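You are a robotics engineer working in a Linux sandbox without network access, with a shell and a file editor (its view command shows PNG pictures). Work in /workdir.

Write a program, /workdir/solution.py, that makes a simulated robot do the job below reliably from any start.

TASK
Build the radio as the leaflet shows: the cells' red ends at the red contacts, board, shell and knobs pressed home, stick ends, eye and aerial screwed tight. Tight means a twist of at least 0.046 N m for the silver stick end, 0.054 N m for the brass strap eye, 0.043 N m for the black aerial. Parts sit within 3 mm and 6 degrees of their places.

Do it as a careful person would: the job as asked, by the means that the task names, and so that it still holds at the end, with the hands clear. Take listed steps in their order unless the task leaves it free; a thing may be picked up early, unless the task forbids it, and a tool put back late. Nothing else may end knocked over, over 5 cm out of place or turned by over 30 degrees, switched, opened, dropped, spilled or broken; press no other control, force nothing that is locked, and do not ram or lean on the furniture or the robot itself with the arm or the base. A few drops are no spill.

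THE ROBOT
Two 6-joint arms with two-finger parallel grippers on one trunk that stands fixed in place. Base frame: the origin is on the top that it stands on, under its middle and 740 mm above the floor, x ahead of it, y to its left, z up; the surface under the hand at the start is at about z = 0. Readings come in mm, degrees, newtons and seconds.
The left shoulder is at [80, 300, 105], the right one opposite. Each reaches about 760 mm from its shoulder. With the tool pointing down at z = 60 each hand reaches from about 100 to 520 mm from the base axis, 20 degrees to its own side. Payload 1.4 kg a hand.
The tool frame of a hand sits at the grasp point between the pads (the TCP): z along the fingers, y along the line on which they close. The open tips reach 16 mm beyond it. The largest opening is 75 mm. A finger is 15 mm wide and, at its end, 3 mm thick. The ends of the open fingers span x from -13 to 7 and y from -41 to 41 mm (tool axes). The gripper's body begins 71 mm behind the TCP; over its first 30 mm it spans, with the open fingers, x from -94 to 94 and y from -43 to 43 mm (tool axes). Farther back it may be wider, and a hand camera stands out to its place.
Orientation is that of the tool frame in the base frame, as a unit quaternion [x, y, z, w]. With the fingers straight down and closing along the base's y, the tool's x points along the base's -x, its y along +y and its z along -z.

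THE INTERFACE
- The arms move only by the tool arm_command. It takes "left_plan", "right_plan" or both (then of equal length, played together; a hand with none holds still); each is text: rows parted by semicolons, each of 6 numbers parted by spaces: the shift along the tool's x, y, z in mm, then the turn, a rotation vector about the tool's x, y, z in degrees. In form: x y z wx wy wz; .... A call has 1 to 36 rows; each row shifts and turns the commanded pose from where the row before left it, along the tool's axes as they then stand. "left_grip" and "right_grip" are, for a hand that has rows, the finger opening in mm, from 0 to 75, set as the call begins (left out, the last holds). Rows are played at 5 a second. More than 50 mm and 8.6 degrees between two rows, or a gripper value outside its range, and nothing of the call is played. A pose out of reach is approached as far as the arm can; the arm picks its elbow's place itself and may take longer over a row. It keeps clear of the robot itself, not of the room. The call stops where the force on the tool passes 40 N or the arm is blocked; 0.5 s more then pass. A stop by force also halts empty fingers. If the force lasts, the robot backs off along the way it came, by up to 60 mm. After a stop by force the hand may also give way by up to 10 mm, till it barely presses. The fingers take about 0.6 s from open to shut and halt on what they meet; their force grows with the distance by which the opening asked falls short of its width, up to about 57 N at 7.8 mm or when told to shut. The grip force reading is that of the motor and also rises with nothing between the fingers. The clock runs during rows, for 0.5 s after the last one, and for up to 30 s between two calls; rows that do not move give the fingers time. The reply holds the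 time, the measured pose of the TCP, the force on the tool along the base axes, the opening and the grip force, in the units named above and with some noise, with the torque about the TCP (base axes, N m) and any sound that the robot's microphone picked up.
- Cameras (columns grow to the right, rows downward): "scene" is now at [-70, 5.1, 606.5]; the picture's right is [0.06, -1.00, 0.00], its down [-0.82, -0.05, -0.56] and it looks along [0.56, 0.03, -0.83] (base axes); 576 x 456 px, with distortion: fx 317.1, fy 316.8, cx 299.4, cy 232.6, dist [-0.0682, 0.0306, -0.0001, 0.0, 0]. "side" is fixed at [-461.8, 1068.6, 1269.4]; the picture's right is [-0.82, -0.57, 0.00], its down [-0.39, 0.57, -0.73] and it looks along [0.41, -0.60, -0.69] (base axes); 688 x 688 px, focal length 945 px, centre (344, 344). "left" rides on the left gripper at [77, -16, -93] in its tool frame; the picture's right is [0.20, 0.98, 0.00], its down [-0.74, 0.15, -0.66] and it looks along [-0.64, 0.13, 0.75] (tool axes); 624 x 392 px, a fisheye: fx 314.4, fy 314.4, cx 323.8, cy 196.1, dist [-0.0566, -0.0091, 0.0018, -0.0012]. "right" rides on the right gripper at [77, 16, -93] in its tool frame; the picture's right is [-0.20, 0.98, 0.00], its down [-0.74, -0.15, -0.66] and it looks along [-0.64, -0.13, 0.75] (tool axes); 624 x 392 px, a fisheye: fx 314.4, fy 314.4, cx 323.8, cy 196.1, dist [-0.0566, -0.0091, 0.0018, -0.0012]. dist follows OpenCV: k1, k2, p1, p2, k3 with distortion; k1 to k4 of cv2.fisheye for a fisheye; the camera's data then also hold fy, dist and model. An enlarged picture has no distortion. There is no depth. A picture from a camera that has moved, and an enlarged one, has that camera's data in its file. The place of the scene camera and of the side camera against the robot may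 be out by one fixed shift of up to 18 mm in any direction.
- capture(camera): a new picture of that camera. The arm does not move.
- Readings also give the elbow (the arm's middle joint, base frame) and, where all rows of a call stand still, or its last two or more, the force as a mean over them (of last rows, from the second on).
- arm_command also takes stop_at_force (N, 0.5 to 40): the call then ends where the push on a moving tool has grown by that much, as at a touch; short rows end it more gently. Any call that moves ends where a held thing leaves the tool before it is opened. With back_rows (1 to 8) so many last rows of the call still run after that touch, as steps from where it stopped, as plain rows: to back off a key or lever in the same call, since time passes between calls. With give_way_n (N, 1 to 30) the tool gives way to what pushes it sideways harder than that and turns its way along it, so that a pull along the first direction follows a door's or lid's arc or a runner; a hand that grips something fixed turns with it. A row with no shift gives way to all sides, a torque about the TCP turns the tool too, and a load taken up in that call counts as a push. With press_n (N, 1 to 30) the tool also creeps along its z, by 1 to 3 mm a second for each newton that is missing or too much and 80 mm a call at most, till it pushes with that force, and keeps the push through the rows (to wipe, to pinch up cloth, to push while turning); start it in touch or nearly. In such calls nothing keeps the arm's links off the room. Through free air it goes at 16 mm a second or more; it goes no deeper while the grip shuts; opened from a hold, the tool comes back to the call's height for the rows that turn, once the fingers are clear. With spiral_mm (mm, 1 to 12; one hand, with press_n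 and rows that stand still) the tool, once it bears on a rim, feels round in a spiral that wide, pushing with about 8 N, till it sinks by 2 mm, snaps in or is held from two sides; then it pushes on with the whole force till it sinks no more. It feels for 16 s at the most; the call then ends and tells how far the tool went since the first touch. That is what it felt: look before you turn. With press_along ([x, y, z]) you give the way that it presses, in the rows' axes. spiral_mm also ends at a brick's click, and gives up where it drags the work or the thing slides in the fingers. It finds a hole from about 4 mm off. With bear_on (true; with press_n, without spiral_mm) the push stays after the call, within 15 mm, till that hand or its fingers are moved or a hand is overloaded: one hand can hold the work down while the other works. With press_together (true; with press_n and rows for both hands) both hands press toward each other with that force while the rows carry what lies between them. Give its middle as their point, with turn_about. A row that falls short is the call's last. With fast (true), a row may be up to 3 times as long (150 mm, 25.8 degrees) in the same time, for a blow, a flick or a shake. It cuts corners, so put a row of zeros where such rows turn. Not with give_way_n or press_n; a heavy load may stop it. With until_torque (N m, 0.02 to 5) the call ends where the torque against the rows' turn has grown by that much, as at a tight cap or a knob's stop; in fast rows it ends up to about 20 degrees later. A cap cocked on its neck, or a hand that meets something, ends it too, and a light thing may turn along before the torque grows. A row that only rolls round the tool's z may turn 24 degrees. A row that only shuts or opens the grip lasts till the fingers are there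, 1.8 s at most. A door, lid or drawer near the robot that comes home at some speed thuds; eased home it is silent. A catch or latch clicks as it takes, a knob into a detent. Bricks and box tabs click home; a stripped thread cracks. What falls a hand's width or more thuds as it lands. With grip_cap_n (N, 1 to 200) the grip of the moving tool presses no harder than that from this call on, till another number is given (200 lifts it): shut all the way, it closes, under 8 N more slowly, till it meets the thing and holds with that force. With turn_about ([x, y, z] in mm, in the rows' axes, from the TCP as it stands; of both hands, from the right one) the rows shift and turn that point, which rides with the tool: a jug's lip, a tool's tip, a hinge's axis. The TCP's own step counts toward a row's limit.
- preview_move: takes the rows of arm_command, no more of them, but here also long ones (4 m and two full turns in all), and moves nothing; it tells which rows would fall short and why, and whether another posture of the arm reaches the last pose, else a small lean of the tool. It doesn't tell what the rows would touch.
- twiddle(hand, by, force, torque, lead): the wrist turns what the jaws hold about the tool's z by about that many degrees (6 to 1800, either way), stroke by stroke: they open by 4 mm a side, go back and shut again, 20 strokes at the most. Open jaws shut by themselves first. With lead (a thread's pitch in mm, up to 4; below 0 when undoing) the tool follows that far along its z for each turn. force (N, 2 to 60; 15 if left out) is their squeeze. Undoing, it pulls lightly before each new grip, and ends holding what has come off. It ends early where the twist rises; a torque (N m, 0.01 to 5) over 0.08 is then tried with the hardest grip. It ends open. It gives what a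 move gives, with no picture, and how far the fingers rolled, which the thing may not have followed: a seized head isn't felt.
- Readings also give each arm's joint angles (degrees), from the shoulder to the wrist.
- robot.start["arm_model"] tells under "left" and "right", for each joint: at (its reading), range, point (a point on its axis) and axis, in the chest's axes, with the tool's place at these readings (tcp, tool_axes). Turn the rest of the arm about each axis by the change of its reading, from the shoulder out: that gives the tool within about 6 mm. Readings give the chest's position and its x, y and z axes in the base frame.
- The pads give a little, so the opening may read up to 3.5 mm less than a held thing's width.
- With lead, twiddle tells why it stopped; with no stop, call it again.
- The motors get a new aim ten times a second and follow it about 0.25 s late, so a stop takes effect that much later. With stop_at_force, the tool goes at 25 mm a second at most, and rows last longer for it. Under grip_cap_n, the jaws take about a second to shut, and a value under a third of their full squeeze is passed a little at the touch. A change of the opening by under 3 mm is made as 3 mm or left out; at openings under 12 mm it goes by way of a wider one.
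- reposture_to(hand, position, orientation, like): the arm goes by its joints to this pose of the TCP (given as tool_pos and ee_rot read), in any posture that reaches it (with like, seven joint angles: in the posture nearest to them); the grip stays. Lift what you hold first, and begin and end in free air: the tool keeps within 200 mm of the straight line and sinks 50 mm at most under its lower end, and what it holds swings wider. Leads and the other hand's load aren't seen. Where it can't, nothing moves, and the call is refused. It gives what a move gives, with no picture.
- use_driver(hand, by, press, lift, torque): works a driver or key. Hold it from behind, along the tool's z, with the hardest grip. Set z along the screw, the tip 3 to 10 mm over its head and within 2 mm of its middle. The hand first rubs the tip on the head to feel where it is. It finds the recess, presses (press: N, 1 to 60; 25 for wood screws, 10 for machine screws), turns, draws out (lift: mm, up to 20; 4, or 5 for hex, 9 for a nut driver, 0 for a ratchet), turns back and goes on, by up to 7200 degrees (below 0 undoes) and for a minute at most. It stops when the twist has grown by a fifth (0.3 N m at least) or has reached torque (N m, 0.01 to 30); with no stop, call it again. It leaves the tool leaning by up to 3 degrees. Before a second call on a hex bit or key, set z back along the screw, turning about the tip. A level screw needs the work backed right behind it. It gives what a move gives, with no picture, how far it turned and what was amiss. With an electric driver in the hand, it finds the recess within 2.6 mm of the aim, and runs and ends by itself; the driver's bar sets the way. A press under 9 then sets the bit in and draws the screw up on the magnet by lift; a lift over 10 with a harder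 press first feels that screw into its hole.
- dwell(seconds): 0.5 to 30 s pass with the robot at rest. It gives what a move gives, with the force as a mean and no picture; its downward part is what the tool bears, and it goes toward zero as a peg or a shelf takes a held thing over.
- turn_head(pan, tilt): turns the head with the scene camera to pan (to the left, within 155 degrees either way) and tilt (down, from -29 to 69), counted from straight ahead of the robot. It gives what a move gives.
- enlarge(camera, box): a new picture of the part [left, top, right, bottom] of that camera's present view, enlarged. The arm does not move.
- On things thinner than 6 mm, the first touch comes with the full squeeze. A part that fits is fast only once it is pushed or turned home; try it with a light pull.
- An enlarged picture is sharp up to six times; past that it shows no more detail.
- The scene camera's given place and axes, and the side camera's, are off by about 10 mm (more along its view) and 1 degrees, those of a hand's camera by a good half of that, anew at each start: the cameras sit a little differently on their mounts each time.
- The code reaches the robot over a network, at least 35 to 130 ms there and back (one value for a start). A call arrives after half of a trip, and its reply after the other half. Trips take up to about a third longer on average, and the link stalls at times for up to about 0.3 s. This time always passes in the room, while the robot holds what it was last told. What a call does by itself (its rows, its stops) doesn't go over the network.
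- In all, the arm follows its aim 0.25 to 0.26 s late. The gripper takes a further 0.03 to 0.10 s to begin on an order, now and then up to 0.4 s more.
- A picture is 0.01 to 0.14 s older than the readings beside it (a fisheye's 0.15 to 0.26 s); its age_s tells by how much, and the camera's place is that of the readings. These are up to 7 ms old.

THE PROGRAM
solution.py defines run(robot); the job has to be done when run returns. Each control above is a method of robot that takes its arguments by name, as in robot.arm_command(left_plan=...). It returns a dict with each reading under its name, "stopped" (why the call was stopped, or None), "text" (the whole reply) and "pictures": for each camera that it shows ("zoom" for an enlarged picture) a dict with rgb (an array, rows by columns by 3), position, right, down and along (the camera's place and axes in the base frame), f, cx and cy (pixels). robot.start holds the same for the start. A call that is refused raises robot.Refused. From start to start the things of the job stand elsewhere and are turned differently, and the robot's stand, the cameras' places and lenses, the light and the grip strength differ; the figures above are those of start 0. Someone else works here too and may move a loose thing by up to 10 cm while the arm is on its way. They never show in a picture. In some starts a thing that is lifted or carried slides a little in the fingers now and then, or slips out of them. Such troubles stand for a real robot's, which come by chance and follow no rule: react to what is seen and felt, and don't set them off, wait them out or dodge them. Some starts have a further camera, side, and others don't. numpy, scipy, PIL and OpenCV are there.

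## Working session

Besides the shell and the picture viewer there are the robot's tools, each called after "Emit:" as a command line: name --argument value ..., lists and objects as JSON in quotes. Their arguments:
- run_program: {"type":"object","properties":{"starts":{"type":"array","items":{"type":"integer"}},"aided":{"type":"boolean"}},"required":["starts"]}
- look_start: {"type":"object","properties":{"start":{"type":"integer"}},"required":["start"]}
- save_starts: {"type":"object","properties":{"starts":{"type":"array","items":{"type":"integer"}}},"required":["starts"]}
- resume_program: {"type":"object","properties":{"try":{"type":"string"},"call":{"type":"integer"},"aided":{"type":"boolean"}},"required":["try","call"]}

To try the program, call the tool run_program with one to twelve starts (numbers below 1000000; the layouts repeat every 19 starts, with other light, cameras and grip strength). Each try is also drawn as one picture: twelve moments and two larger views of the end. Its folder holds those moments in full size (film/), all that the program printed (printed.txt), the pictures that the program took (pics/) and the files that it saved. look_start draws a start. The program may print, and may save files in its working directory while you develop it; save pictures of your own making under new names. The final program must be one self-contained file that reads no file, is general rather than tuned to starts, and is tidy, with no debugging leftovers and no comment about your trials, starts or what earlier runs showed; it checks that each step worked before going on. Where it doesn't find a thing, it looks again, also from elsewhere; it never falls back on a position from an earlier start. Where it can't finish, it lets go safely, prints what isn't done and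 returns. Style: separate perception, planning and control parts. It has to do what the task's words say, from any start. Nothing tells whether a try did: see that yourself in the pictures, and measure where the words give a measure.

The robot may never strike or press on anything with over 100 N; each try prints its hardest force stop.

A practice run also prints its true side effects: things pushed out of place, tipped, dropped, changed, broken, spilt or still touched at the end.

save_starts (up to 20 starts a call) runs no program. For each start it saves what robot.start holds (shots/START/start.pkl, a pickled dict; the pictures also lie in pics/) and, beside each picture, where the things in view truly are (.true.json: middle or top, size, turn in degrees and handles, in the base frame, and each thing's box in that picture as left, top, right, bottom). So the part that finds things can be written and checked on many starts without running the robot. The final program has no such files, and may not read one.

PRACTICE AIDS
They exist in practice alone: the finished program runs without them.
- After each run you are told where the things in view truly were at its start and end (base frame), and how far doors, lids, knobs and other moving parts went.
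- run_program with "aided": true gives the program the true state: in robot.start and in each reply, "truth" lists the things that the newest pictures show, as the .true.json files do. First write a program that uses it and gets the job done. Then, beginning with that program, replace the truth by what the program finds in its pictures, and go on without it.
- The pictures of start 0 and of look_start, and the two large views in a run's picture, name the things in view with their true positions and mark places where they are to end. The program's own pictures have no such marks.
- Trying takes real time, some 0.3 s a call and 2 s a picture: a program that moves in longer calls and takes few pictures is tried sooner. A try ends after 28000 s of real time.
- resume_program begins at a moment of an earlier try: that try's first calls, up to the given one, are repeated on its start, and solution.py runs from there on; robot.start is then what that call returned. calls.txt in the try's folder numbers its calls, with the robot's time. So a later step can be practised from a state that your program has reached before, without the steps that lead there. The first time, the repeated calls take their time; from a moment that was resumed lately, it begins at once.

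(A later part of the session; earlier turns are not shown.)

```bash
cd /workdir && cat src/n_skills.py src/o_job.py
```

```text
# ======================================================================
# Control: skills
# ======================================================================

GRIP_FORCE = 30.0
SEEN = 0.33  # the least score at which a part counts as seen


@dataclass
class Load:
    """A part in a hand."""
    part: Part
    hand: Hand
    T: np.ndarray  # its pose in the tool's frame
    width: float   # the opening that the fingers read on it


class Builder:
    def __init__(self, robot):
        self.rig = Rig(robot)
        self.bench = None
        self.load = None
        self.barred = []

    # ---- getting about

    def park(self, hand):
        """Folds the arm back, out of the way of the other and of the scene camera."""
        if hand.parked:
            return
        swing = 0 if hand.arm.side == 'right' else -20
        ready, folded = np.array([swing, -5, 95, 62, 90, 0.0]), np.array([swing, -35, 95, 45, 90, 100.0])
        stretches = [between(hand.joints, ready)]
        if self.bench:
            stretches = self.route(hand, hand.arm.forward(ready), hand.width)
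        hand.follow(stretches[:-1] + [np.vstack([stretches[-1], between(ready, folded)])])
        hand.parked = True

    def call_out(self, arm):
        """The hand of this arm, with the other one parked."""
        for other in self.rig.hands:
            if other is not arm:
                self.park(self.rig.hands[other])
        return self.rig.hands[arm]

    def route(self, hand, goal, opening):
        load = None
        if self.load:
            shape = self.load.part.kind.shape
            load = apply(self.load.T, np.vstack([shape.edges[::len(shape.edges) // 80 + 1, :3], shape.corners()[::4]]))
        stretches = plan_route(hand.arm, hand.T, goal, self.bench.heights(), opening, load)
        if stretches is None:
            raise Setback('there is no clear way')
        return stretches

    def travel(self, hand, goal, opening=None):
        hand.follow(self.route(hand, goal, hand.width if opening is None else opening), opening)

    # ---- getting to know the arms

    def find_bench(self):
        rig = self.rig
        guess = pose((290, 115, MAT_TOP), rot_z(-90))
        picture = rig.scene_picture(guess[:3, 3], 330)
        fit = find_radio(picture, guess, 200, range(-24, 25, 6), 1.5)
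        picture = rig.scene_picture(fit.T[:3, 3], 150)
        fit = find_radio(picture, fit.T, 15, (-2, 0, 2), 1.5)
        if fit.support < 0.5:
            raise Setback('the back shell is not in sight')
        self.scene_from_radio = inverse(fit.T) @ rig.scene_camera
        rig.calibration.rough_radio = pose(np.r_[fit.T[:2, 3], MAT_TOP], rot_z(heading(fit.T[:, 0])))
        self.bench = Bench(list(rig.hands), rig.calibration.radio)

    def calibrate(self, arm, views=7):
        hand, calibration, heights = self.call_out(arm), self.rig.calibration, self.bench.heights()
        postures = calibration_postures(arm, calibration, heights)
        slopes = calibration.slopes(arm, postures)
        hand.follow([between(hand.joints, np.array([10, -5, 95, 62, 90, 0.0]))])
        self.sight_fingers(hand)
        good = 0
        for _ in range(3 * views):
            worth = calibration.doubt(slopes) - np.abs(postures - hand.joints).max(axis=1) / 150
            k = worth.argmax()
            stretches = plan_route(arm, hand.T, arm.forward(postures[k]), heights, 75)
            postures, slopes = np.delete(postures, k, 0), np.delete(slopes, k, 0)
            if stretches is None:
                continue
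            hand.follow(stretches)
            picture = hand.picture(calibration.radio[:3, 3], 135 if good else 170)
            fit = find_radio(picture, calibration.radio, 45 if good < 3 else 15, (-5, -2.5, 0, 2.5, 5), 3 if good < 3 else 1)
            if fit.support > 0.55:
                calibration.add_view(arm, picture.read, picture.T, fit)
                good += 1
            if good == views:
                self.bench.radio = calibration.radio
                return
        raise Setback(f'the {arm.side} hand cannot make out the back shell')

    def sight_fingers(self, hand):
        calibration, pictures, openings = self.rig.calibration, [], []
        for opening in (24, 75):
            hand.grip(opening)
            hand.play([np.zeros(6)])
            picture = hand.picture(apply(hand.T, (-5, 0, -10)), 30 + opening / 2)
            picture.T = calibration.stated_mounts[hand.arm]
            pictures.append(picture)
            openings.append(round(2 * hand.width) / 2)
        for fit in find_fingers(pictures, openings):
            if fit.support > 0.5:
                calibration.add_view(hand.arm, None, pictures[0].T, fit)

    # ---- taking a part

    def look_at(self, hand, part, reach=12.0):
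        kind, centre = part.kind, apply(part.T, part.kind.middle)
        picture = hand.picture(centre, kind.radius + reach + 8)
        hiders = self.bench.hiders(picture, centre, kind.radius, without=part)
        ground = self.bench.heights(without=part)
        sighting = fit_resting(picture, kind, part.T, ground, hiders)
        if sighting.score < 0.65 or not part.sure:
            sighting = best_of(kind, [sighting, locate(picture, kind, centre, reach, ground, hiders)])
        if sighting.score < SEEN:
            part.T = None
            raise Setback(f'the {kind.name} is not where it was')
        part.T, part.sure = sighting.T, True

    def line_up(self, part, seat):
        """Brings a hand over the part, looking and planning until both agree. Returns the leg to make."""
        near = None
        for _ in range(8):
            leg = plan_leg(part, self.bench.seat_pose(part.kind, seat), self.bench, self.barred, near)
            if leg is None:
                raise Setback(f'no hand can get the {part.kind.name} to its seat')
            hand, hover = self.call_out(leg.arm), stepped(leg.take, np.r_[0, 0, -HOVER, 0, 0, 0])
            miss = step_between(hand.T, hover)
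            if near and norm(miss[:3]) < 7 and norm(miss[3:]) < 9:
                return leg
            self.travel(hand, hover, min(75, leg.grasp.width + 24))
            self.look_at(hand, part)
            near = leg.arm, leg.take
        raise Setback(f'the hand does not come to rest over the {part.kind.name}')

    def take(self, part, leg):
        hand, width = self.rig.hands[leg.arm], leg.grasp.width
        back = -leg.take[:3, 2]
        hand.ease_to(shifted(leg.take, 24 * back), width + 2 * TAKE_GAP)
        hand.ease_to(shifted(leg.take, 4 * back))
        hand.ease_to(leg.take)
        hand.settle_at(leg.take, (1.3, 1.0), back)
        planned, actual = inverse(leg.take) @ part.T, inverse(hand.T) @ part.T
        hand.grip(0, grip_cap_n=GRIP_FORCE)
        if not width - 4.5 < hand.width < width + 1.5:
            hand.grip(width + 2 * TAKE_GAP)
            hand.go_straight(stepped(hand.T, np.r_[0, 0, -HOVER, 0, 0, 0]))
            raise Setback(f'the fingers did not close on the {part.kind.name}')
        self.load = Load(part, hand, shifted(planned, (actual - planned)[:3, 3] * (1, 0, 1)), hand.width)
        part.T = None
        hand.go_straight(shifted(hand.T, LIFT * Z))

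    def look_at_load(self, radius=0.0):
        """Measures how the part lies in the fingers. Returns the picture."""
        load, kind = self.load, self.load.part.kind
        if load.hand.width < load.width - 3:
            self.load = None
            raise Setback(f'the {kind.name} has slipped out')
        picture = load.hand.picture(apply(load.hand.T @ load.T, kind.middle), max(kind.radius + 8, radius))
        sighting = fit_held(picture, kind, picture.tool @ load.T, picture.tool, picture.hiders)
        if sighting.score > SEEN:
            load.T = inverse(picture.tool) @ sighting.T
        return picture

    def tool_for(self, T, like):
        """The tool's pose that brings the load to pose T, turned as near as can be like the other pose."""
        return nearest_twin(self.load.part.kind.spins, T, like @ self.load.T) @ inverse(self.load.T)

    def let_go(self, width):
        hand, part = self.load.hand, self.load.part
        part.T = hand.T @ self.load.T
        hand.grip(width + 2 * RELEASE_GAP)
        self.load = None

    # ---- putting it down

    def set_down(self, leg):
        hand, part = self.load.hand, self.load.part
        self.travel(hand, shifted(leg.put, LIFT * Z))
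        self.look_at_load()
        points = underside(part.kind.shape, leg.put @ self.load.T)
        drop = (points[:, 2] - self.bench.heights().floor(points)).min()
        hand.ease_to(shifted(leg.put, (4 - drop) * Z))
        hand.ease_to(shifted(leg.put, -drop * Z))
        self.let_go(leg.grasp.width)
        hand.go_straight(stepped(hand.T, np.r_[0, 0, -HOVER, 0, 0, 0]), leg.grasp.width + 2 * TAKE_GAP)
        part.T = come_to_rest(part.kind, part.T, self.bench.heights(without=part))

    def sight_radio(self, picture, point):
        """The radio's pose as this picture shows it around a point."""
        bench, hiders = self.bench, list(picture.hiders)
        if self.load:
            hiders.append((self.load.part.kind.shape, picture.tool @ self.load.T, -0.3))
        shape = Shape(1.5).add(BACK)
        for part in bench.placed():
            if part.seat is not None:
                shape.add(part.kind.shape, inverse(bench.radio) @ part.T)
        anchor = pose(apply(inverse(bench.radio), point))
        T = bench.radio @ anchor
        fit = fit_shape([picture], Shape(1.2).add(shape, inverse(anchor)), T, belief(T, (1.5, 1.5, 0.7), 0.25, 0.4),
                        [hiders], (3, 1.5, 0.8))
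        return fit.T @ inverse(anchor) if fit.support > 0.4 and fit.length > 60 else bench.radio

    def aim(self, leg, seat):
        """Brings the load to just over its guides. Returns the tool's pose at which it would be home."""
        hand, kind = self.load.hand, self.load.part.kind
        home = self.tool_for(self.bench.seat_pose(kind, seat), leg.put)
        self.travel(hand, shifted(home, (kind.entry + LIFT) * Z))
        for height in (7, 2):
            picture = self.look_at_load(55)
            radio = self.sight_radio(picture, self.bench.seat_pose(kind, seat)[:3, 3])
            home = self.tool_for(radio @ kind.seats[seat], leg.put)
            hand.ease_to(shifted(home, (kind.entry + height) * Z))
        hand.settle_at(shifted(home, (kind.entry + 2) * Z), (0.6, 2), Z, free=True)
        return home

    def insert(self, leg, seat):
        hand, part, kind = self.load.hand, self.load.part, self.load.part.kind
        home = self.aim(leg, seat)
        hand.feel_to(shifted(home, (kind.spare - 1) * Z), 8)
        gap = hand.T[2, 3] - home[2, 3] - kind.spare
        note('gap', round(gap, 1), hand.T[:2, 3] - home[:2, 3])
        if gap > kind.entry - kind.spare - 3.5 and kind.fastening != 'screw':
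            hand.press(10, 1, spiral_mm=3)
            note('gap', round(hand.T[2, 3] - home[2, 3] - kind.spare, 1))
        if kind.fastening == 'press' and not kind.spare:
            hand.press(25, 2)
        if kind.fastening == 'screw':
            hand.press(5, 1)
            self.look_at_load(40)
            for _ in range(3):
                reply = self.rig.call('twiddle', hand=hand.arm.side, by=720, force=20, torque=0.07, lead=0.8)
                note('gap', round(hand.T[2, 3] - home[2, 3], 1), hand.T[:2, 3] - home[:2, 3])
                hand.picture(home[:3, 3], 40)
                if 'twist' in reply['text'].split('chest')[-1] or reply['stopped']:
                    break
        self.let_go(leg.grasp.width)
        part.T, part.seat = nearest_twin(kind.symmetry, self.bench.seat_pose(kind, seat), part.T), seat
        hand.go_straight(stepped(hand.T, np.r_[0, 0, -HOVER, 0, 0, 0]))
        self.check(hand, part)
        if kind is FRONT:
            spot = self.bench.radio @ pose((0, 15, 37))
            tool = pose(spot[:3, 3] + TIP * Z, hand.T[:3, :3])
            hand.go_straight(shifted(tool, 30 * Z), 0)
            hand.ease_to(shifted(tool, 8 * Z))
            hand.press(10, 1)
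            hand.press(20, 1)
            hand.press(30, 2)
            hand.go_straight(shifted(tool, 45 * Z))
            self.check(hand, part)

    def check(self, hand, part):
        kind = part.kind
        picture = hand.picture(apply(part.T, kind.middle), max(kind.radius + 8, 50))
        hiders = self.bench.hiders(picture, apply(part.T, kind.middle), kind.radius, without=part)
        seat, part.seat = part.seat, None
        radio = self.sight_radio(picture, part.T[:3, 3])
        part.seat = seat
        T = radio @ inverse(self.bench.radio) @ part.T
        fit = fit_shape([picture], kind.shape, T, belief(T, (0.3, 0.3, 4), 1.5, 1), [hiders], (5, 2.5, 1))
        return step_between(T, fit.T), fit.support


# ======================================================================
# The job
# ======================================================================

def build_in(builder, kind, seat):
    part = [p for p in builder.bench.parts if p.kind is kind and p.seat is None][0]
    for _ in range(5):
        leg = builder.line_up(part, seat)
        builder.take(part, leg)
        if leg.last:
            return builder.insert(leg, seat)
        builder.set_down(leg)


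def run(robot):
    builder = Builder(robot)
    for hand in builder.rig.hands.values():
        builder.park(hand)
    builder.find_bench()
    for arm in builder.rig.hands:
        builder.calibrate(arm)
    builder.survey()
    for kind in LEAFLET_ORDER:
        for seat in range(len(kind.seats)):
            build_in(builder, kind, seat)
```

```bash
cd /workdir && cat src/a_geometry.py src/b_shape.py src/c_parts.py
```

```text
"""Builds the kit radio with two arms.

Parts of this file:
  geometry    poses and rotations
  shapes      what the kit's parts and the fingers look like
  perception  cameras, fitting shapes to pictures, finding parts
  arms        kinematics and the correction of the readings by sight
  planning    grasps, views, free places and paths
  control     moves and the skills made of them
  job         the leaflet's steps

Lengths are in mm, angles in degrees, forces in N. Poses are 4 x 4 matrices.
"""
import functools
import itertools
from dataclasses import dataclass, field

import cv2
import numpy as np
from scipy.spatial import ConvexHull
from scipy.spatial.transform import Rotation

# ======================================================================
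# Geometry
# ======================================================================

X, Y, Z = np.eye(3)
DOWN = np.diag([-1.0, 1.0, -1.0])  # fingers straight down, hand camera toward the robot


def rot_x(angle):
    c, s = np.cos(np.radians(angle)), np.sin(np.radians(angle))
    return np.array([[1, 0, 0], [0, c, -s], [0, s, c]])


def rot_y(angle):
    c, s = np.cos(np.radians(angle)), np.sin(np.radians(angle))
    return np.array([[c, 0, s], [0, 1, 0], [-s, 0, c]])


def rot_z(angle):
    c, s = np.cos(np.radians(angle)), np.sin(np.radians(angle))
    return np.array([[c, -s, 0], [s, c, 0], [0, 0, 1]])


def turn(vector):
    """Rotation matrix of a rotation vector."""
    return cv2.Rodrigues(np.radians(np.asarray(vector, float)))[0]


def turn_vector(R):
    return Rotation.from_matrix(R).as_rotvec(degrees=True)


def pose(position=(0, 0, 0), R=None):
    T = np.eye(4)
    T[:3, 3] = position
    if R is not None:
        T[:3, :3] = R
    return T


def inverse(T):
    return pose(-T[:3, :3].T @ T[:3, 3], T[:3, :3].T)


def apply(T, points):
    return np.asarray(points, float) @ T[:3, :3].T + T[:3, 3]


def shifted(T, shift):
    return pose(T[:3, 3] + shift, T[:3, :3])


def step_between(A, B):
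    """Shift and turn, along A's own axes, that lead from pose A to pose B."""
    D = inverse(A) @ B
    return np.r_[D[:3, 3], turn_vector(D[:3, :3])]


def stepped(T, step):
    return T @ pose(step[:3], turn(step[3:]))


def norm(vectors):
    return np.linalg.norm(vectors, axis=-1)


def unit(vectors):
    vectors = np.asarray(vectors, float)
    return vectors / (norm(vectors)[..., None] + 1e-12)


def angle_between(a, b):
    return np.degrees(np.arccos(np.clip(unit(a) @ unit(b), -1, 1)))


def turn_onto(a, b):
    """Smallest rotation that takes direction a to direction b."""
    axis = np.cross(a, b)
    if norm(axis) < 1e-9:
        axis = np.cross(a, X if abs(unit(a)[0]) < 0.9 else Y)
    return turn(unit(axis) * angle_between(a, b))


def heading(vector):
    return np.degrees(np.arctan2(vector[1], vector[0]))


# ======================================================================
# Shapes
# ======================================================================

def circle(count, start=0, end=360):
    """Level unit vectors, evenly spread between two headings."""
    a = np.radians(start + (end - start) * (np.arange(count) + 0.5) / count)
    return np.c_[np.cos(a), np.sin(a), 0 * a]


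class Shape:
    """A rigid thing as a camera sees it: edges, painted spots, and convex solids that hide them."""

    SKIN = 0.25  # solids hide only what lies deeper than this behind their surface

    def __init__(self, spacing=1.0):
        self.spacing = spacing
        self.edges = np.zeros((0, 6))    # point, tangent
        self.rounds = np.zeros((0, 8))   # slices of round bodies: centre, axis, radius, taper
        self.spots = np.zeros((0, 6))    # point, normal
        self.paints = np.zeros(0, str)   # the colour of each spot
        self.solids = []                 # corner points of each convex solid
        self._planes = None

    def _fractions(self, length):
        count = max(1, round(length / self.spacing))
        return (np.arange(count)[:, None] + 0.5) / count

    def line(self, a, b):
        a, b = np.array(a, float), np.array(b, float)
        points = a + self._fractions(norm(b - a)) * (b - a)
        self.edges = np.vstack([self.edges, np.c_[points, 0 * points + unit(b - a)]])
        return self

    def arc(self, centre, radius, start=0, end=360):
        radial = circle(max(round((end - start) / 36), round(np.radians(end - start) * radius / self.spacing)), start, end)
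        self.edges = np.vstack([self.edges, np.c_[centre + radius * radial, np.cross(Z, radial)]])
        return self

    def rectangle(self, centre, size, radius=0):
        """A level outline, with round corners if a radius is given."""
        half = np.r_[size, 0] / 2
        for k, signs in enumerate([(1, 1, 0), (-1, 1, 0), (-1, -1, 0), (1, -1, 0)]):
            inner = centre + (half - radius) * signs
            following = centre + (half - radius) * [-signs[1], signs[0], 0]
            out = rot_z(90 * k) @ Y * radius
            self.line(inner + out, following + out)
            if radius:
                self.arc(inner, radius, 90 * k, 90 * k + 90)
        return self

    def paint(self, colour, points, normal=Z):
        if colour:
            points = np.atleast_2d(points).astype(float)
            self.spots = np.vstack([self.spots, np.c_[points, 0 * points + normal]])
            self.paints = np.r_[self.paints, [colour] * len(points)]
        return self

    def solid(self, corners):
        self.solids.append(np.array(corners, float))
        self._planes = None
        return self

    def block(self, xy, size, low, high):
        """An upright box that hides what lies behind it, without edges of its own."""
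        return self.solid([(xy[0] + i * size[0] / 2, xy[1] + j * size[1] / 2, z)
                           for i in (-1, 1) for j in (-1, 1) for z in (low, high)])

    def box(self, xy, size, low, high, colour=None, top=True):
        """An upright box; its top stays unpainted if top is false."""
        self.rectangle(np.r_[xy, low], size).rectangle(np.r_[xy, high], size)
        for signs in itertools.product((-0.5, 0.5), repeat=2):
            self.line(np.r_[xy + np.multiply(size, signs), low], np.r_[xy + np.multiply(size, signs), high])
        centre, half = np.r_[xy, (low + high) / 2], np.r_[size, high - low] / 2
        for k, side in itertools.product(range(3), (-1, 1)):
            if top or (k, side) != (2, 1):
                face = np.roll([(side, u, v) for u in (-0.75, 0, 0.75) for v in (-0.75, 0, 0.75)], k, axis=1)
                self.paint(colour, centre + half * face, side * np.eye(3)[k])
        return self.block(xy, size, low, high)

    def lathe(self, xy, profile, rims=(), colour=None):
        """An upright round body from (height, radius) pairs; rims lists the pairs that show as edges."""
        for (z0, r0), (z1, r1) in zip(profile, profile[1:]):
            if z1 <= z0:
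                continue
            taper = (r1 - r0) / (z1 - z0)
            for along in self._fractions(np.hypot(z1 - z0, r1 - r0))[:, 0]:
                self.rounds = np.vstack([self.rounds, np.r_[xy, z0 + along * (z1 - z0), Z, r0 + along * (r1 - r0), taper]])
            self.solid(np.vstack([np.r_[xy, z] + r * circle(16) for z, r in ((z0, r0), (z1, r1))]))
            rings = min(6, round((z1 - z0) / 6)) if min(r0, r1) > 3 else 0
            for along in (np.arange(rings) + 0.5) / max(rings, 1):
                ring = np.r_[xy, z0 + along * (z1 - z0)] + (r0 + along * (r1 - r0)) * circle(10)
                self.paint(colour, ring, unit(circle(10) - taper * Z))
        for k in rims:
            self.arc(np.r_[xy, profile[k][0]], profile[k][1])
        return self

    def hoop(self, centre, radius, wire, colour):
        """A level ring of round wire."""
        radial = circle(round(2 * np.pi * radius / self.spacing))
        slices = np.c_[centre + radius * radial, np.cross(Z, radial), np.tile((wire, 0), (len(radial), 1))]
        self.rounds = np.vstack([self.rounds, slices])
        for a, b in zip(circle(12), np.roll(circle(12), 1, axis=0)):
            self.solid([centre + (radius + u) * d + v * Z for d in (a, b) for u, v, _ in wire * circle(6)])
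        for side in (-1, 1):
            self.paint(colour, centre + radius * circle(8) + side * wire * Z, side * Z)
        return self

    def add(self, other, T=np.eye(4)):
        def moved(rows):
            return np.c_[apply(T, rows[:, :3]), rows[:, 3:6] @ T[:3, :3].T, rows[:, 6:]]
        self.edges = np.vstack([self.edges, moved(other.edges)])
        self.rounds = np.vstack([self.rounds, moved(other.rounds)])
        self.spots = np.vstack([self.spots, moved(other.spots)])
        self.paints = np.r_[self.paints, other.paints]
        for corners in other.solids:
            self.solid(apply(T, corners))
        return self

    def corners(self):
        return np.vstack(self.solids)

    def planes(self):
        """The faces of all solids as rows (normal, offset), and the row at which each solid begins."""
        if self._planes is None:
            faces = [hull_faces(corners.round(4).tobytes()) for corners in self.solids]
            self._planes = np.vstack(faces).astype(np.float32), np.cumsum([0] + [len(f) for f in faces[:-1]])
        return self._planes

    def edges_from(self, eye):
        """Edge points and tangents, with the outlines that the round bodies have from this eye."""
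        centres, axes, radii, tapers = np.split(self.rounds, [3, 6, 7], axis=1)
        height = ((eye - centres) * axes).sum(axis=1, keepdims=True)
        across = eye - centres - height * axes
        cosine = (radii + tapers * height) / (norm(across)[:, None] + 1e-9)
        sideways = np.sqrt(np.clip(1 - cosine ** 2, 0, 1)) * np.cross(axes, unit(across))
        rows = [self.edges]
        for out in (cosine * unit(across) + sideways, cosine * unit(across) - sideways):
            rows.append(np.c_[centres + radii * out, unit(axes + tapers * out)][np.abs(cosine[:, 0]) < 1])
        return np.split(np.vstack(rows), 2, axis=1)

    def hides(self, points, eye, skin=SKIN):
        """For each point: does a solid lie between it and the eye?"""
        if not self.solids or not len(points):
            return np.zeros(len(points), bool)
        planes, starts = self.planes()
        at_point = planes[:, :3] @ points.T.astype(np.float32) + planes[:, 3:] + np.float32(skin)
        at_eye = planes[:, :3] @ eye[:, None].astype(np.float32) + planes[:, 3:] + np.float32(skin)
        change = at_point - at_eye
        crossing = at_point / np.where(np.abs(change) < 1e-6, np.float32(1e-6), change)
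        enters = change > -1e-6
        first = np.maximum.reduceat(np.where(enters, crossing, 0), starts)
        last = np.minimum.reduceat(np.where(enters, 1, crossing), starts)
        return (np.maximum(first, 0) < np.minimum(last, 1)).any(axis=0)

    def distance(self, points):
        """A lower bound of each point's distance from the solids, below zero inside them."""
        planes, starts = self.planes()
        return np.maximum.reduceat(planes[:, :3] @ points.T.astype(np.float32) + planes[:, 3:], starts).min(axis=0)


@functools.lru_cache(maxsize=4096)
def hull_faces(corner_bytes):
    return np.unique(ConvexHull(np.frombuffer(corner_bytes).reshape(-1, 3)).equations.round(4), axis=0)


# ======================================================================
# Shapes: the kit and the hand
#
# The radio's frame lies on the mat under the middle of the back shell,
# x to the right and y away from the robot. A part's frame lies in the
# middle of its underside, z up as it is built in.
# ======================================================================

O = (0, 0)
MAT_TOP = 8.0
MAT_CENTRE, MAT_SIZE = (0, 40), (840, 300)


def mat_shape():
    """The mat with the jig, and the pegs and cradles that are part of it."""
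    mat = Shape(3.0).rectangle(np.r_[MAT_CENTRE, 0], MAT_SIZE).block(MAT_CENTRE, MAT_SIZE, -MAT_TOP, 0)
    for side in (-1, 1):
        mat.box((side * 93.9, 0), (6, 60), 0, 4.8).box((0, side * 81.8), (70, 6), 0, 4.8)
    for peg in [(-135, 45), (150, 140), (310, 65), (360, 65)]:
        mat.block(peg, (3.5, 3.5), 0, 7)
    for cradle in itertools.product((126, 174), (-74, -56, -24, -6)):
        mat.block(cradle, (6, 4), 0, 4)
    return mat


def leaflet_shape(width, foot):
    """The sheet on its stand, leaning back from the foot, as a stair of blocks."""
    sheet = Shape()
    for k in range(12):
        sheet.block((0, foot + 85 + 6.5 * k), (width, 170 - 13 * k), -MAT_TOP, 21 * (k + 1))
    return sheet


def stand_shape():
    """What the robot itself has standing on the table, in the base frame."""
    stand = Shape().lathe(O, [(0, 52), (48, 52)]).lathe(O, [(48, 38), (300, 38)])
    for side in (-1, 1):
        stand.block((60, side * 300), (72, 202), 0, 8).lathe((60, side * 300), [(0, 45), (95, 45)])
    return stand


def back_shape():
    back = Shape(1.5).block(O, (175, 151), 0, 4)
    back.paint('shell', [(x, y, 4) for x in (-65, -45, 45, 65) for y in (-36, -8, 16)])
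    back.rectangle([0, 0, 12], (180, 156), 7.3).rectangle([0, 0, 12], (173.9, 149.9), 4.3)
    back.rectangle([0, 0, 0], (180, 156), 7.3)

    def pocket(xy, size):
        inner, wall = np.add(size, 0.87), 2.3
        for height, outline in [(4, inner), (10.8, inner), (4, inner + 2 * wall), (12, inner + 2 * wall)]:
            back.rectangle(np.r_[xy, height], outline)
        for k in range(4):
            a, b = inner / 2 if k % 2 == 0 else inner[::-1] / 2
            section = [(0, 0), (0, 10.8), (wall - 0.3, 12), (wall, 12), (wall, 0)]
            corners = np.array([(a + out, end * (b + wall), z) for out, z in section for end in (-1, 1)])
            back.solid(corners @ rot_z(90 * k).T + np.r_[xy, 0])

    for side in (-1, 1):
        back.block((side * 88.5, 0), (3, 146), 0, 12).block((0, side * 76.5), (170, 3), 0, 12)
        for y in (38, -30):
            back.block((-side * 85.5, side * y), (2.4, 16), 0, 18)
        back.block((side * 27, 73.5), (12, 2.4), 0, 18)
        pocket((side * 54, 4), (42, 42))
        pocket((side * 73, 56), (16, 20))
        back.lathe((side * 44, 55), [(4, 6.95), (30, 6.95), (30, 4), (38.3, 4), (38.3, 3), (45.8, 3), (47, 2.27)],
                   (0, 1, 3, 6))
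        back.lathe((side * 17, 25), [(9, 1.6), (14, 1.6), (15, 0.9)], (2,))
        back.box((side * 42, -60), (48, 8), 4, 5.5)
        for end in (-1, 1):
            back.box((side * 42 + end * 34.33, -60), (2.1, 9.8), 4, 17.8)
            for y in (-70.75, -49.25):
                back.box((side * 42 + end * 22, y), (5.8, 2.3), 4, 15.3)
    pocket((0, 55), (44, 26))
    pocket((0, -33), (54, 20))
    back.block((0, -73.5), (9, 2.4), 0, 18).box((0, 14), (39.9, 29.9), 4, 8.9)
    return back.lathe((0, -11), [(4, 4), (36, 4), (36, 2.5), (43.5, 2.5), (45, 1.5)], (1, 4))


def board_shape():
    board = Shape().rectangle([0, 0, 3], (42, 32), 2.2).rectangle([0, 0, 0], (42, 32), 2.2).block(O, (41.4, 31.4), 0, 3)
    board.box((0, -2.5), (23.8, 16.8), 3, 14, 'silver').rectangle([0, 11, 4], (22.3, 4.1))
    board.paint('black', [(x, 11, 4) for x in (-9, -5.5, -2, 2, 5.5, 9)])
    for side in (-1, 1):
        board.arc([side * 17, 11, 3], 1.95)
        for y in (-12, -8, -4, 0):
            board.rectangle([side * 17, y, 3], (4.2, 2.2)).paint('brass', (side * 17, y, 3))
        board.paint('green', [(side * x, y, 3) for x, y in [(17, 5), (14, 6), (13, 14), (4, 14.5), (4, -14), (10, -14)]])
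    return board.paint('green', [(x, y, 0) for x in (-12, 0, 12) for y in (-10, 0, 10)], -Z)


def cell_shape():
    cell = Shape(1.2).lathe(O, [(-32.5, 8.5), (-31.8, 9.1), (22.6, 9.1)], (0, 2), 'yellow')
    return cell.lathe(O, [(22.6, 9.1), (31.8, 9.1), (32.5, 8.5)], (2,), 'red').arc([0, 0, 32.5], 4)


def module_shape():
    module = Shape().box(O, (43.7, 25.7), 0.15, 24.9, 'purple')
    return module.lathe(O, [(24.9, 4.25), (34.9, 4.25), (34.9, 3), (41.5, 3), (43, 2)], (0, 1, 4))


def display_shape():
    display = Shape().box(O, (53.7, 19.7), 0.15, 27.6, 'black', top=False).rectangle([0, 0, 28.3], (44.1, 15.1))
    for x, y, length, width in [(-11.9, 0, 15.1, 9.1), (9.3, 3, 20.4, 3.2), (5.8, -2.9, 13.3, 3.2)]:
        display.rectangle([x, y, 28.3], (length, width))
    display.paint('black', [(x, y, 28.3) for x in (-17, -12, -7) for y in (-2.5, 0, 2.5)])
    return display.paint('screen', [(x, y, 28.3) for x in (14.5, 17, 19.5) for y in (-5, -2.5, 0)])


def gimbal_shape(colour):
    gimbal = Shape().box(O, (41.7, 41.7), 0.15, 25, colour)
    gimbal.lathe(O, [(25, 14), (29, 12.8), (32.3, 10.3), (35, 6.8), (36.2, 3.5)], (0,), 'black')
    return gimbal.lathe(O, [(36.2, 3.5), (37.4, 3.5), (37.4, 2.05), (45.4, 2.05), (47, 1.05)], (1, 4))


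def switch_shape():
    switch = Shape().box(O, (15.7, 19.7), 0.15, 25.1, 'orange')
    return switch.lathe(O, [(25.1, 3.4), (33, 3.4), (33, 1.6), (45.6, 2.35), (48.1, 1.55)], (0, 1, 4))


def front_shape():
    front = Shape(1.5).rectangle([0, 0, 25], (180, 156), 7.4).rectangle([0, 0, 0], (180, 156), 7.4)
    front.rectangle([0, -33, 25], (45, 15)).arc([0, 55, 25], 5.5).arc([0, -11, 25], 4.6)
    front.paint('black', [(x, -33, 25) for x in (-15, -5, 5, 15)])
    for side in (-1, 1):
        front.arc([side * 54, 4, 25], 15.85).arc([side * 54, 4, 25], 20.9)
        front.arc([side * 73, 56, 25], 4.5).arc([side * 44, 55, 25], 5)
        front.paint('black', [side * 54, 4, 25] + 18.4 * circle(4))
        front.paint('white', [(side * x, y, 25) for x in (28, 80) for y in (-68, -45, -18, 32, 70)])
    rounded = [(i * 82.6, j * 70.6, z) + 7.4 * out for i in (-1, 1) for j in (-1, 1) for z in (0, 25) for out in circle(16)]
    return front.solid(rounded)


def eye_shape():
    eye = Shape(0.8).lathe(O, [(0, 8), (9.9, 8), (11.1, 6.75)], (0, 1, 2), 'brass').arc([0, 0, 0], 2.8)
    return eye.add(Shape(0.8).hoop(np.zeros(3), 6.5, 1.45, 'brass'), pose((0, 0, 17), rot_x(90)))


def knob_shape():
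    knob = Shape(0.8).lathe(O, [(0, 8.5), (14.8, 8.55), (16, 7.3)], (0, 1, 2), 'black').arc([0, 0, 0], 3.3)
    return knob.paint('black', 4 * circle(4) + 16 * Z).paint('black', 6 * circle(4), -Z)


def stick_end_shape():
    end = Shape(0.7).lathe(O, [(0, 5.7), (0.4, 6), (18.8, 6.08), (20, 4.78)], (0, 2, 3), 'silver')
    return end.arc([0, 0, 0], 2.3).paint('silver', 2 * circle(3) + 20 * Z)


def aerial_shape():
    aerial = Shape(1.2).lathe(O, [(0, 7), (11.2, 7)], (0, 1), 'brass')
    return aerial.lathe(O, [(11.2, 6.2), (38.5, 6), (75.7, 4.2), (79, 2.8)], (3,), 'black')


@functools.lru_cache(maxsize=64)
def finger_shape(opening):
    """Both fingers in the tool's frame, as far as the hand's camera sees them."""
    fingers = Shape(1.5)
    for side in (-1, 1):
        def at(x, y, z):
            return x - 0.6, side * (y + opening / 2 + 0.08), z - 1.3
        front = [at(6.5, 0, 16), at(6.75, 0, 0), at(7.3, 2.3, -40)]
        outer = [at(6.5, 2.77, 16), at(6.9, 7.4, -11.3), at(7.3, 18.9, -40)]
        back = [at(-5.4, 0, 16), at(-27.4, 0.6, -10), at(-44.4, 1.7, -30)]
        for chain in (front, outer, back, [outer[0], front[0], back[0]]):
            for a, b in zip(chain, chain[1:]):
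                fingers.line(a, b)
        fingers.solid(front[:2] + outer[:2] + back[:2] + [at(-5.4, 1, 16)])
        fingers.solid(front[1:] + outer[1:] + back[1:] + [at(7.5, 30, -62), at(7.5, 3, -62), at(-80, 3, -62)])
    return fingers


@dataclass(frozen=True)
class Hold:
    """Two opposite faces of a part by which the fingers can take it."""
    centre: tuple   # the point between them, in the part's frame
    closing: tuple  # the direction across them; None for any direction across a round part
    width: float
    depth: float    # how far past the centre the fingertips go, coming from above


@dataclass(eq=False)
class Kind:
    name: str
    shape: Shape
    colour: str       # the colour by which it is found
    symmetry: int     # it looks the same this many times in a turn about its z; 0 if it is round
    rests: list       # the directions of its own frame that can point up when it lies on the table
    holds: list
    seats: list       # its poses in the radio's frame
    fastening: str    # 'set', 'press' or 'screw'
    entry: float      # height above its seat at which it first can touch its guides
    torque: float = 0.0
    spare: float = 0.0  # it is let go this far above its seat, where the fingers have no room to go on

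    def __post_init__(self):
        self.corners = self.shape.corners()
        self.middle = (self.corners.min(axis=0) + self.corners.max(axis=0)) / 2
        self.radius = norm(self.corners - self.middle).max()
        self.spins = 0 if self.holds[0].closing is None else self.symmetry  # its symmetry to the fingers


def seats(*places, R=None):
    return [pose(place, R) for place in places]


def box_holds(size, height, depth):
    return [Hold((0, 0, height), tuple(axis), width, depth) for axis, width in zip((X, Y), size)]


MAT, BACK, STAND = mat_shape(), back_shape(), stand_shape()
WALLS = Shape().block((710, 0), (200, 2000), 0, 2000)
ANY_LEAFLET = leaflet_shape(760, 222)
BOARD = Kind('main board', board_shape(), 'silver', 1, [Z, -Z], [Hold((0, -2.5, 9), tuple(X), 24, 4.5)],
             seats((0, 14, 9)), 'press', 6)
CELL = Kind('cell', cell_shape(), 'yellow', 0, [X, Z, -Z], [Hold((0, 0, 0), None, 18, 4)],
            seats((-42, -60, 14.5), (42, -60, 14.5), R=rot_y(90)), 'set', 13, spare=3.5)
MODULE = Kind('radio module', module_shape(), 'purple', 2, [Z, X, Y], box_holds((44, 26), 17, 5),
              seats((0, 55, 4)), 'set', 8)
DISPLAY = Kind('display', display_shape(), 'black', 1, [Z, Y, -Y, -Z, X, -X], box_holds((54, 20), 18, 5),
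               seats((0, -33, 4)), 'set', 8)
RED_GIMBAL = Kind('red gimbal', gimbal_shape('red'), 'red', 4, [Z, X], box_holds((42, 42), 17, 5),
                  seats((-54, 4, 4)), 'set', 8)
BLUE_GIMBAL = Kind('blue gimbal', gimbal_shape('blue'), 'blue', 4, [Z, X], box_holds((42, 42), 17, 5),
                   seats((54, 4, 4)), 'set', 8)
SWITCH = Kind('switch', switch_shape(), 'orange', 2, [Z, X, Y], box_holds((16, 20), 17, 5),
              seats((-73, 56, 4), (73, 56, 4)), 'set', 8)
FRONT = Kind('front shell', front_shape(), 'white', 1, [Z], [Hold((0, -59.25, 21), tuple(Y), 37.5, 3)],
             seats((0, 0, 12)), 'press', 18, spare=4)
EYE = Kind('strap eye', eye_shape(), 'brass', 2, [Z, Y, X, X + Y, X - Y], [Hold((0, 0, 6), None, 16, 3.5)],
           seats((0, -11, 37)), 'screw', 8, 0.054)
KNOB = Kind('knob', knob_shape(), 'black', 0, [Z, X, -Z], [Hold((0, 0, 8), None, 17, 4)],
            seats((-44, 55, 38.3), (44, 55, 38.3)), 'press', 8.7)
STICK_END = Kind('stick end', stick_end_shape(), 'silver', 0, [Z, X, -Z], [Hold((0, 0, 12), None, 12, 6)],
                 seats((-54, 4, 41.4), (54, 4, 41.4)), 'screw', 9.6, 0.046)
AERIAL = Kind('aerial', aerial_shape(), 'black', 0, [Z, X], [Hold((0, 0, 7), None, 14, 4)],
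              seats((0, 55, 38.9)), 'screw', 8.1, 0.043)
LEAFLET_ORDER = [BOARD, CELL, MODULE, DISPLAY, RED_GIMBAL, BLUE_GIMBAL, SWITCH, FRONT, EYE, KNOB, STICK_END, AERIAL]
```

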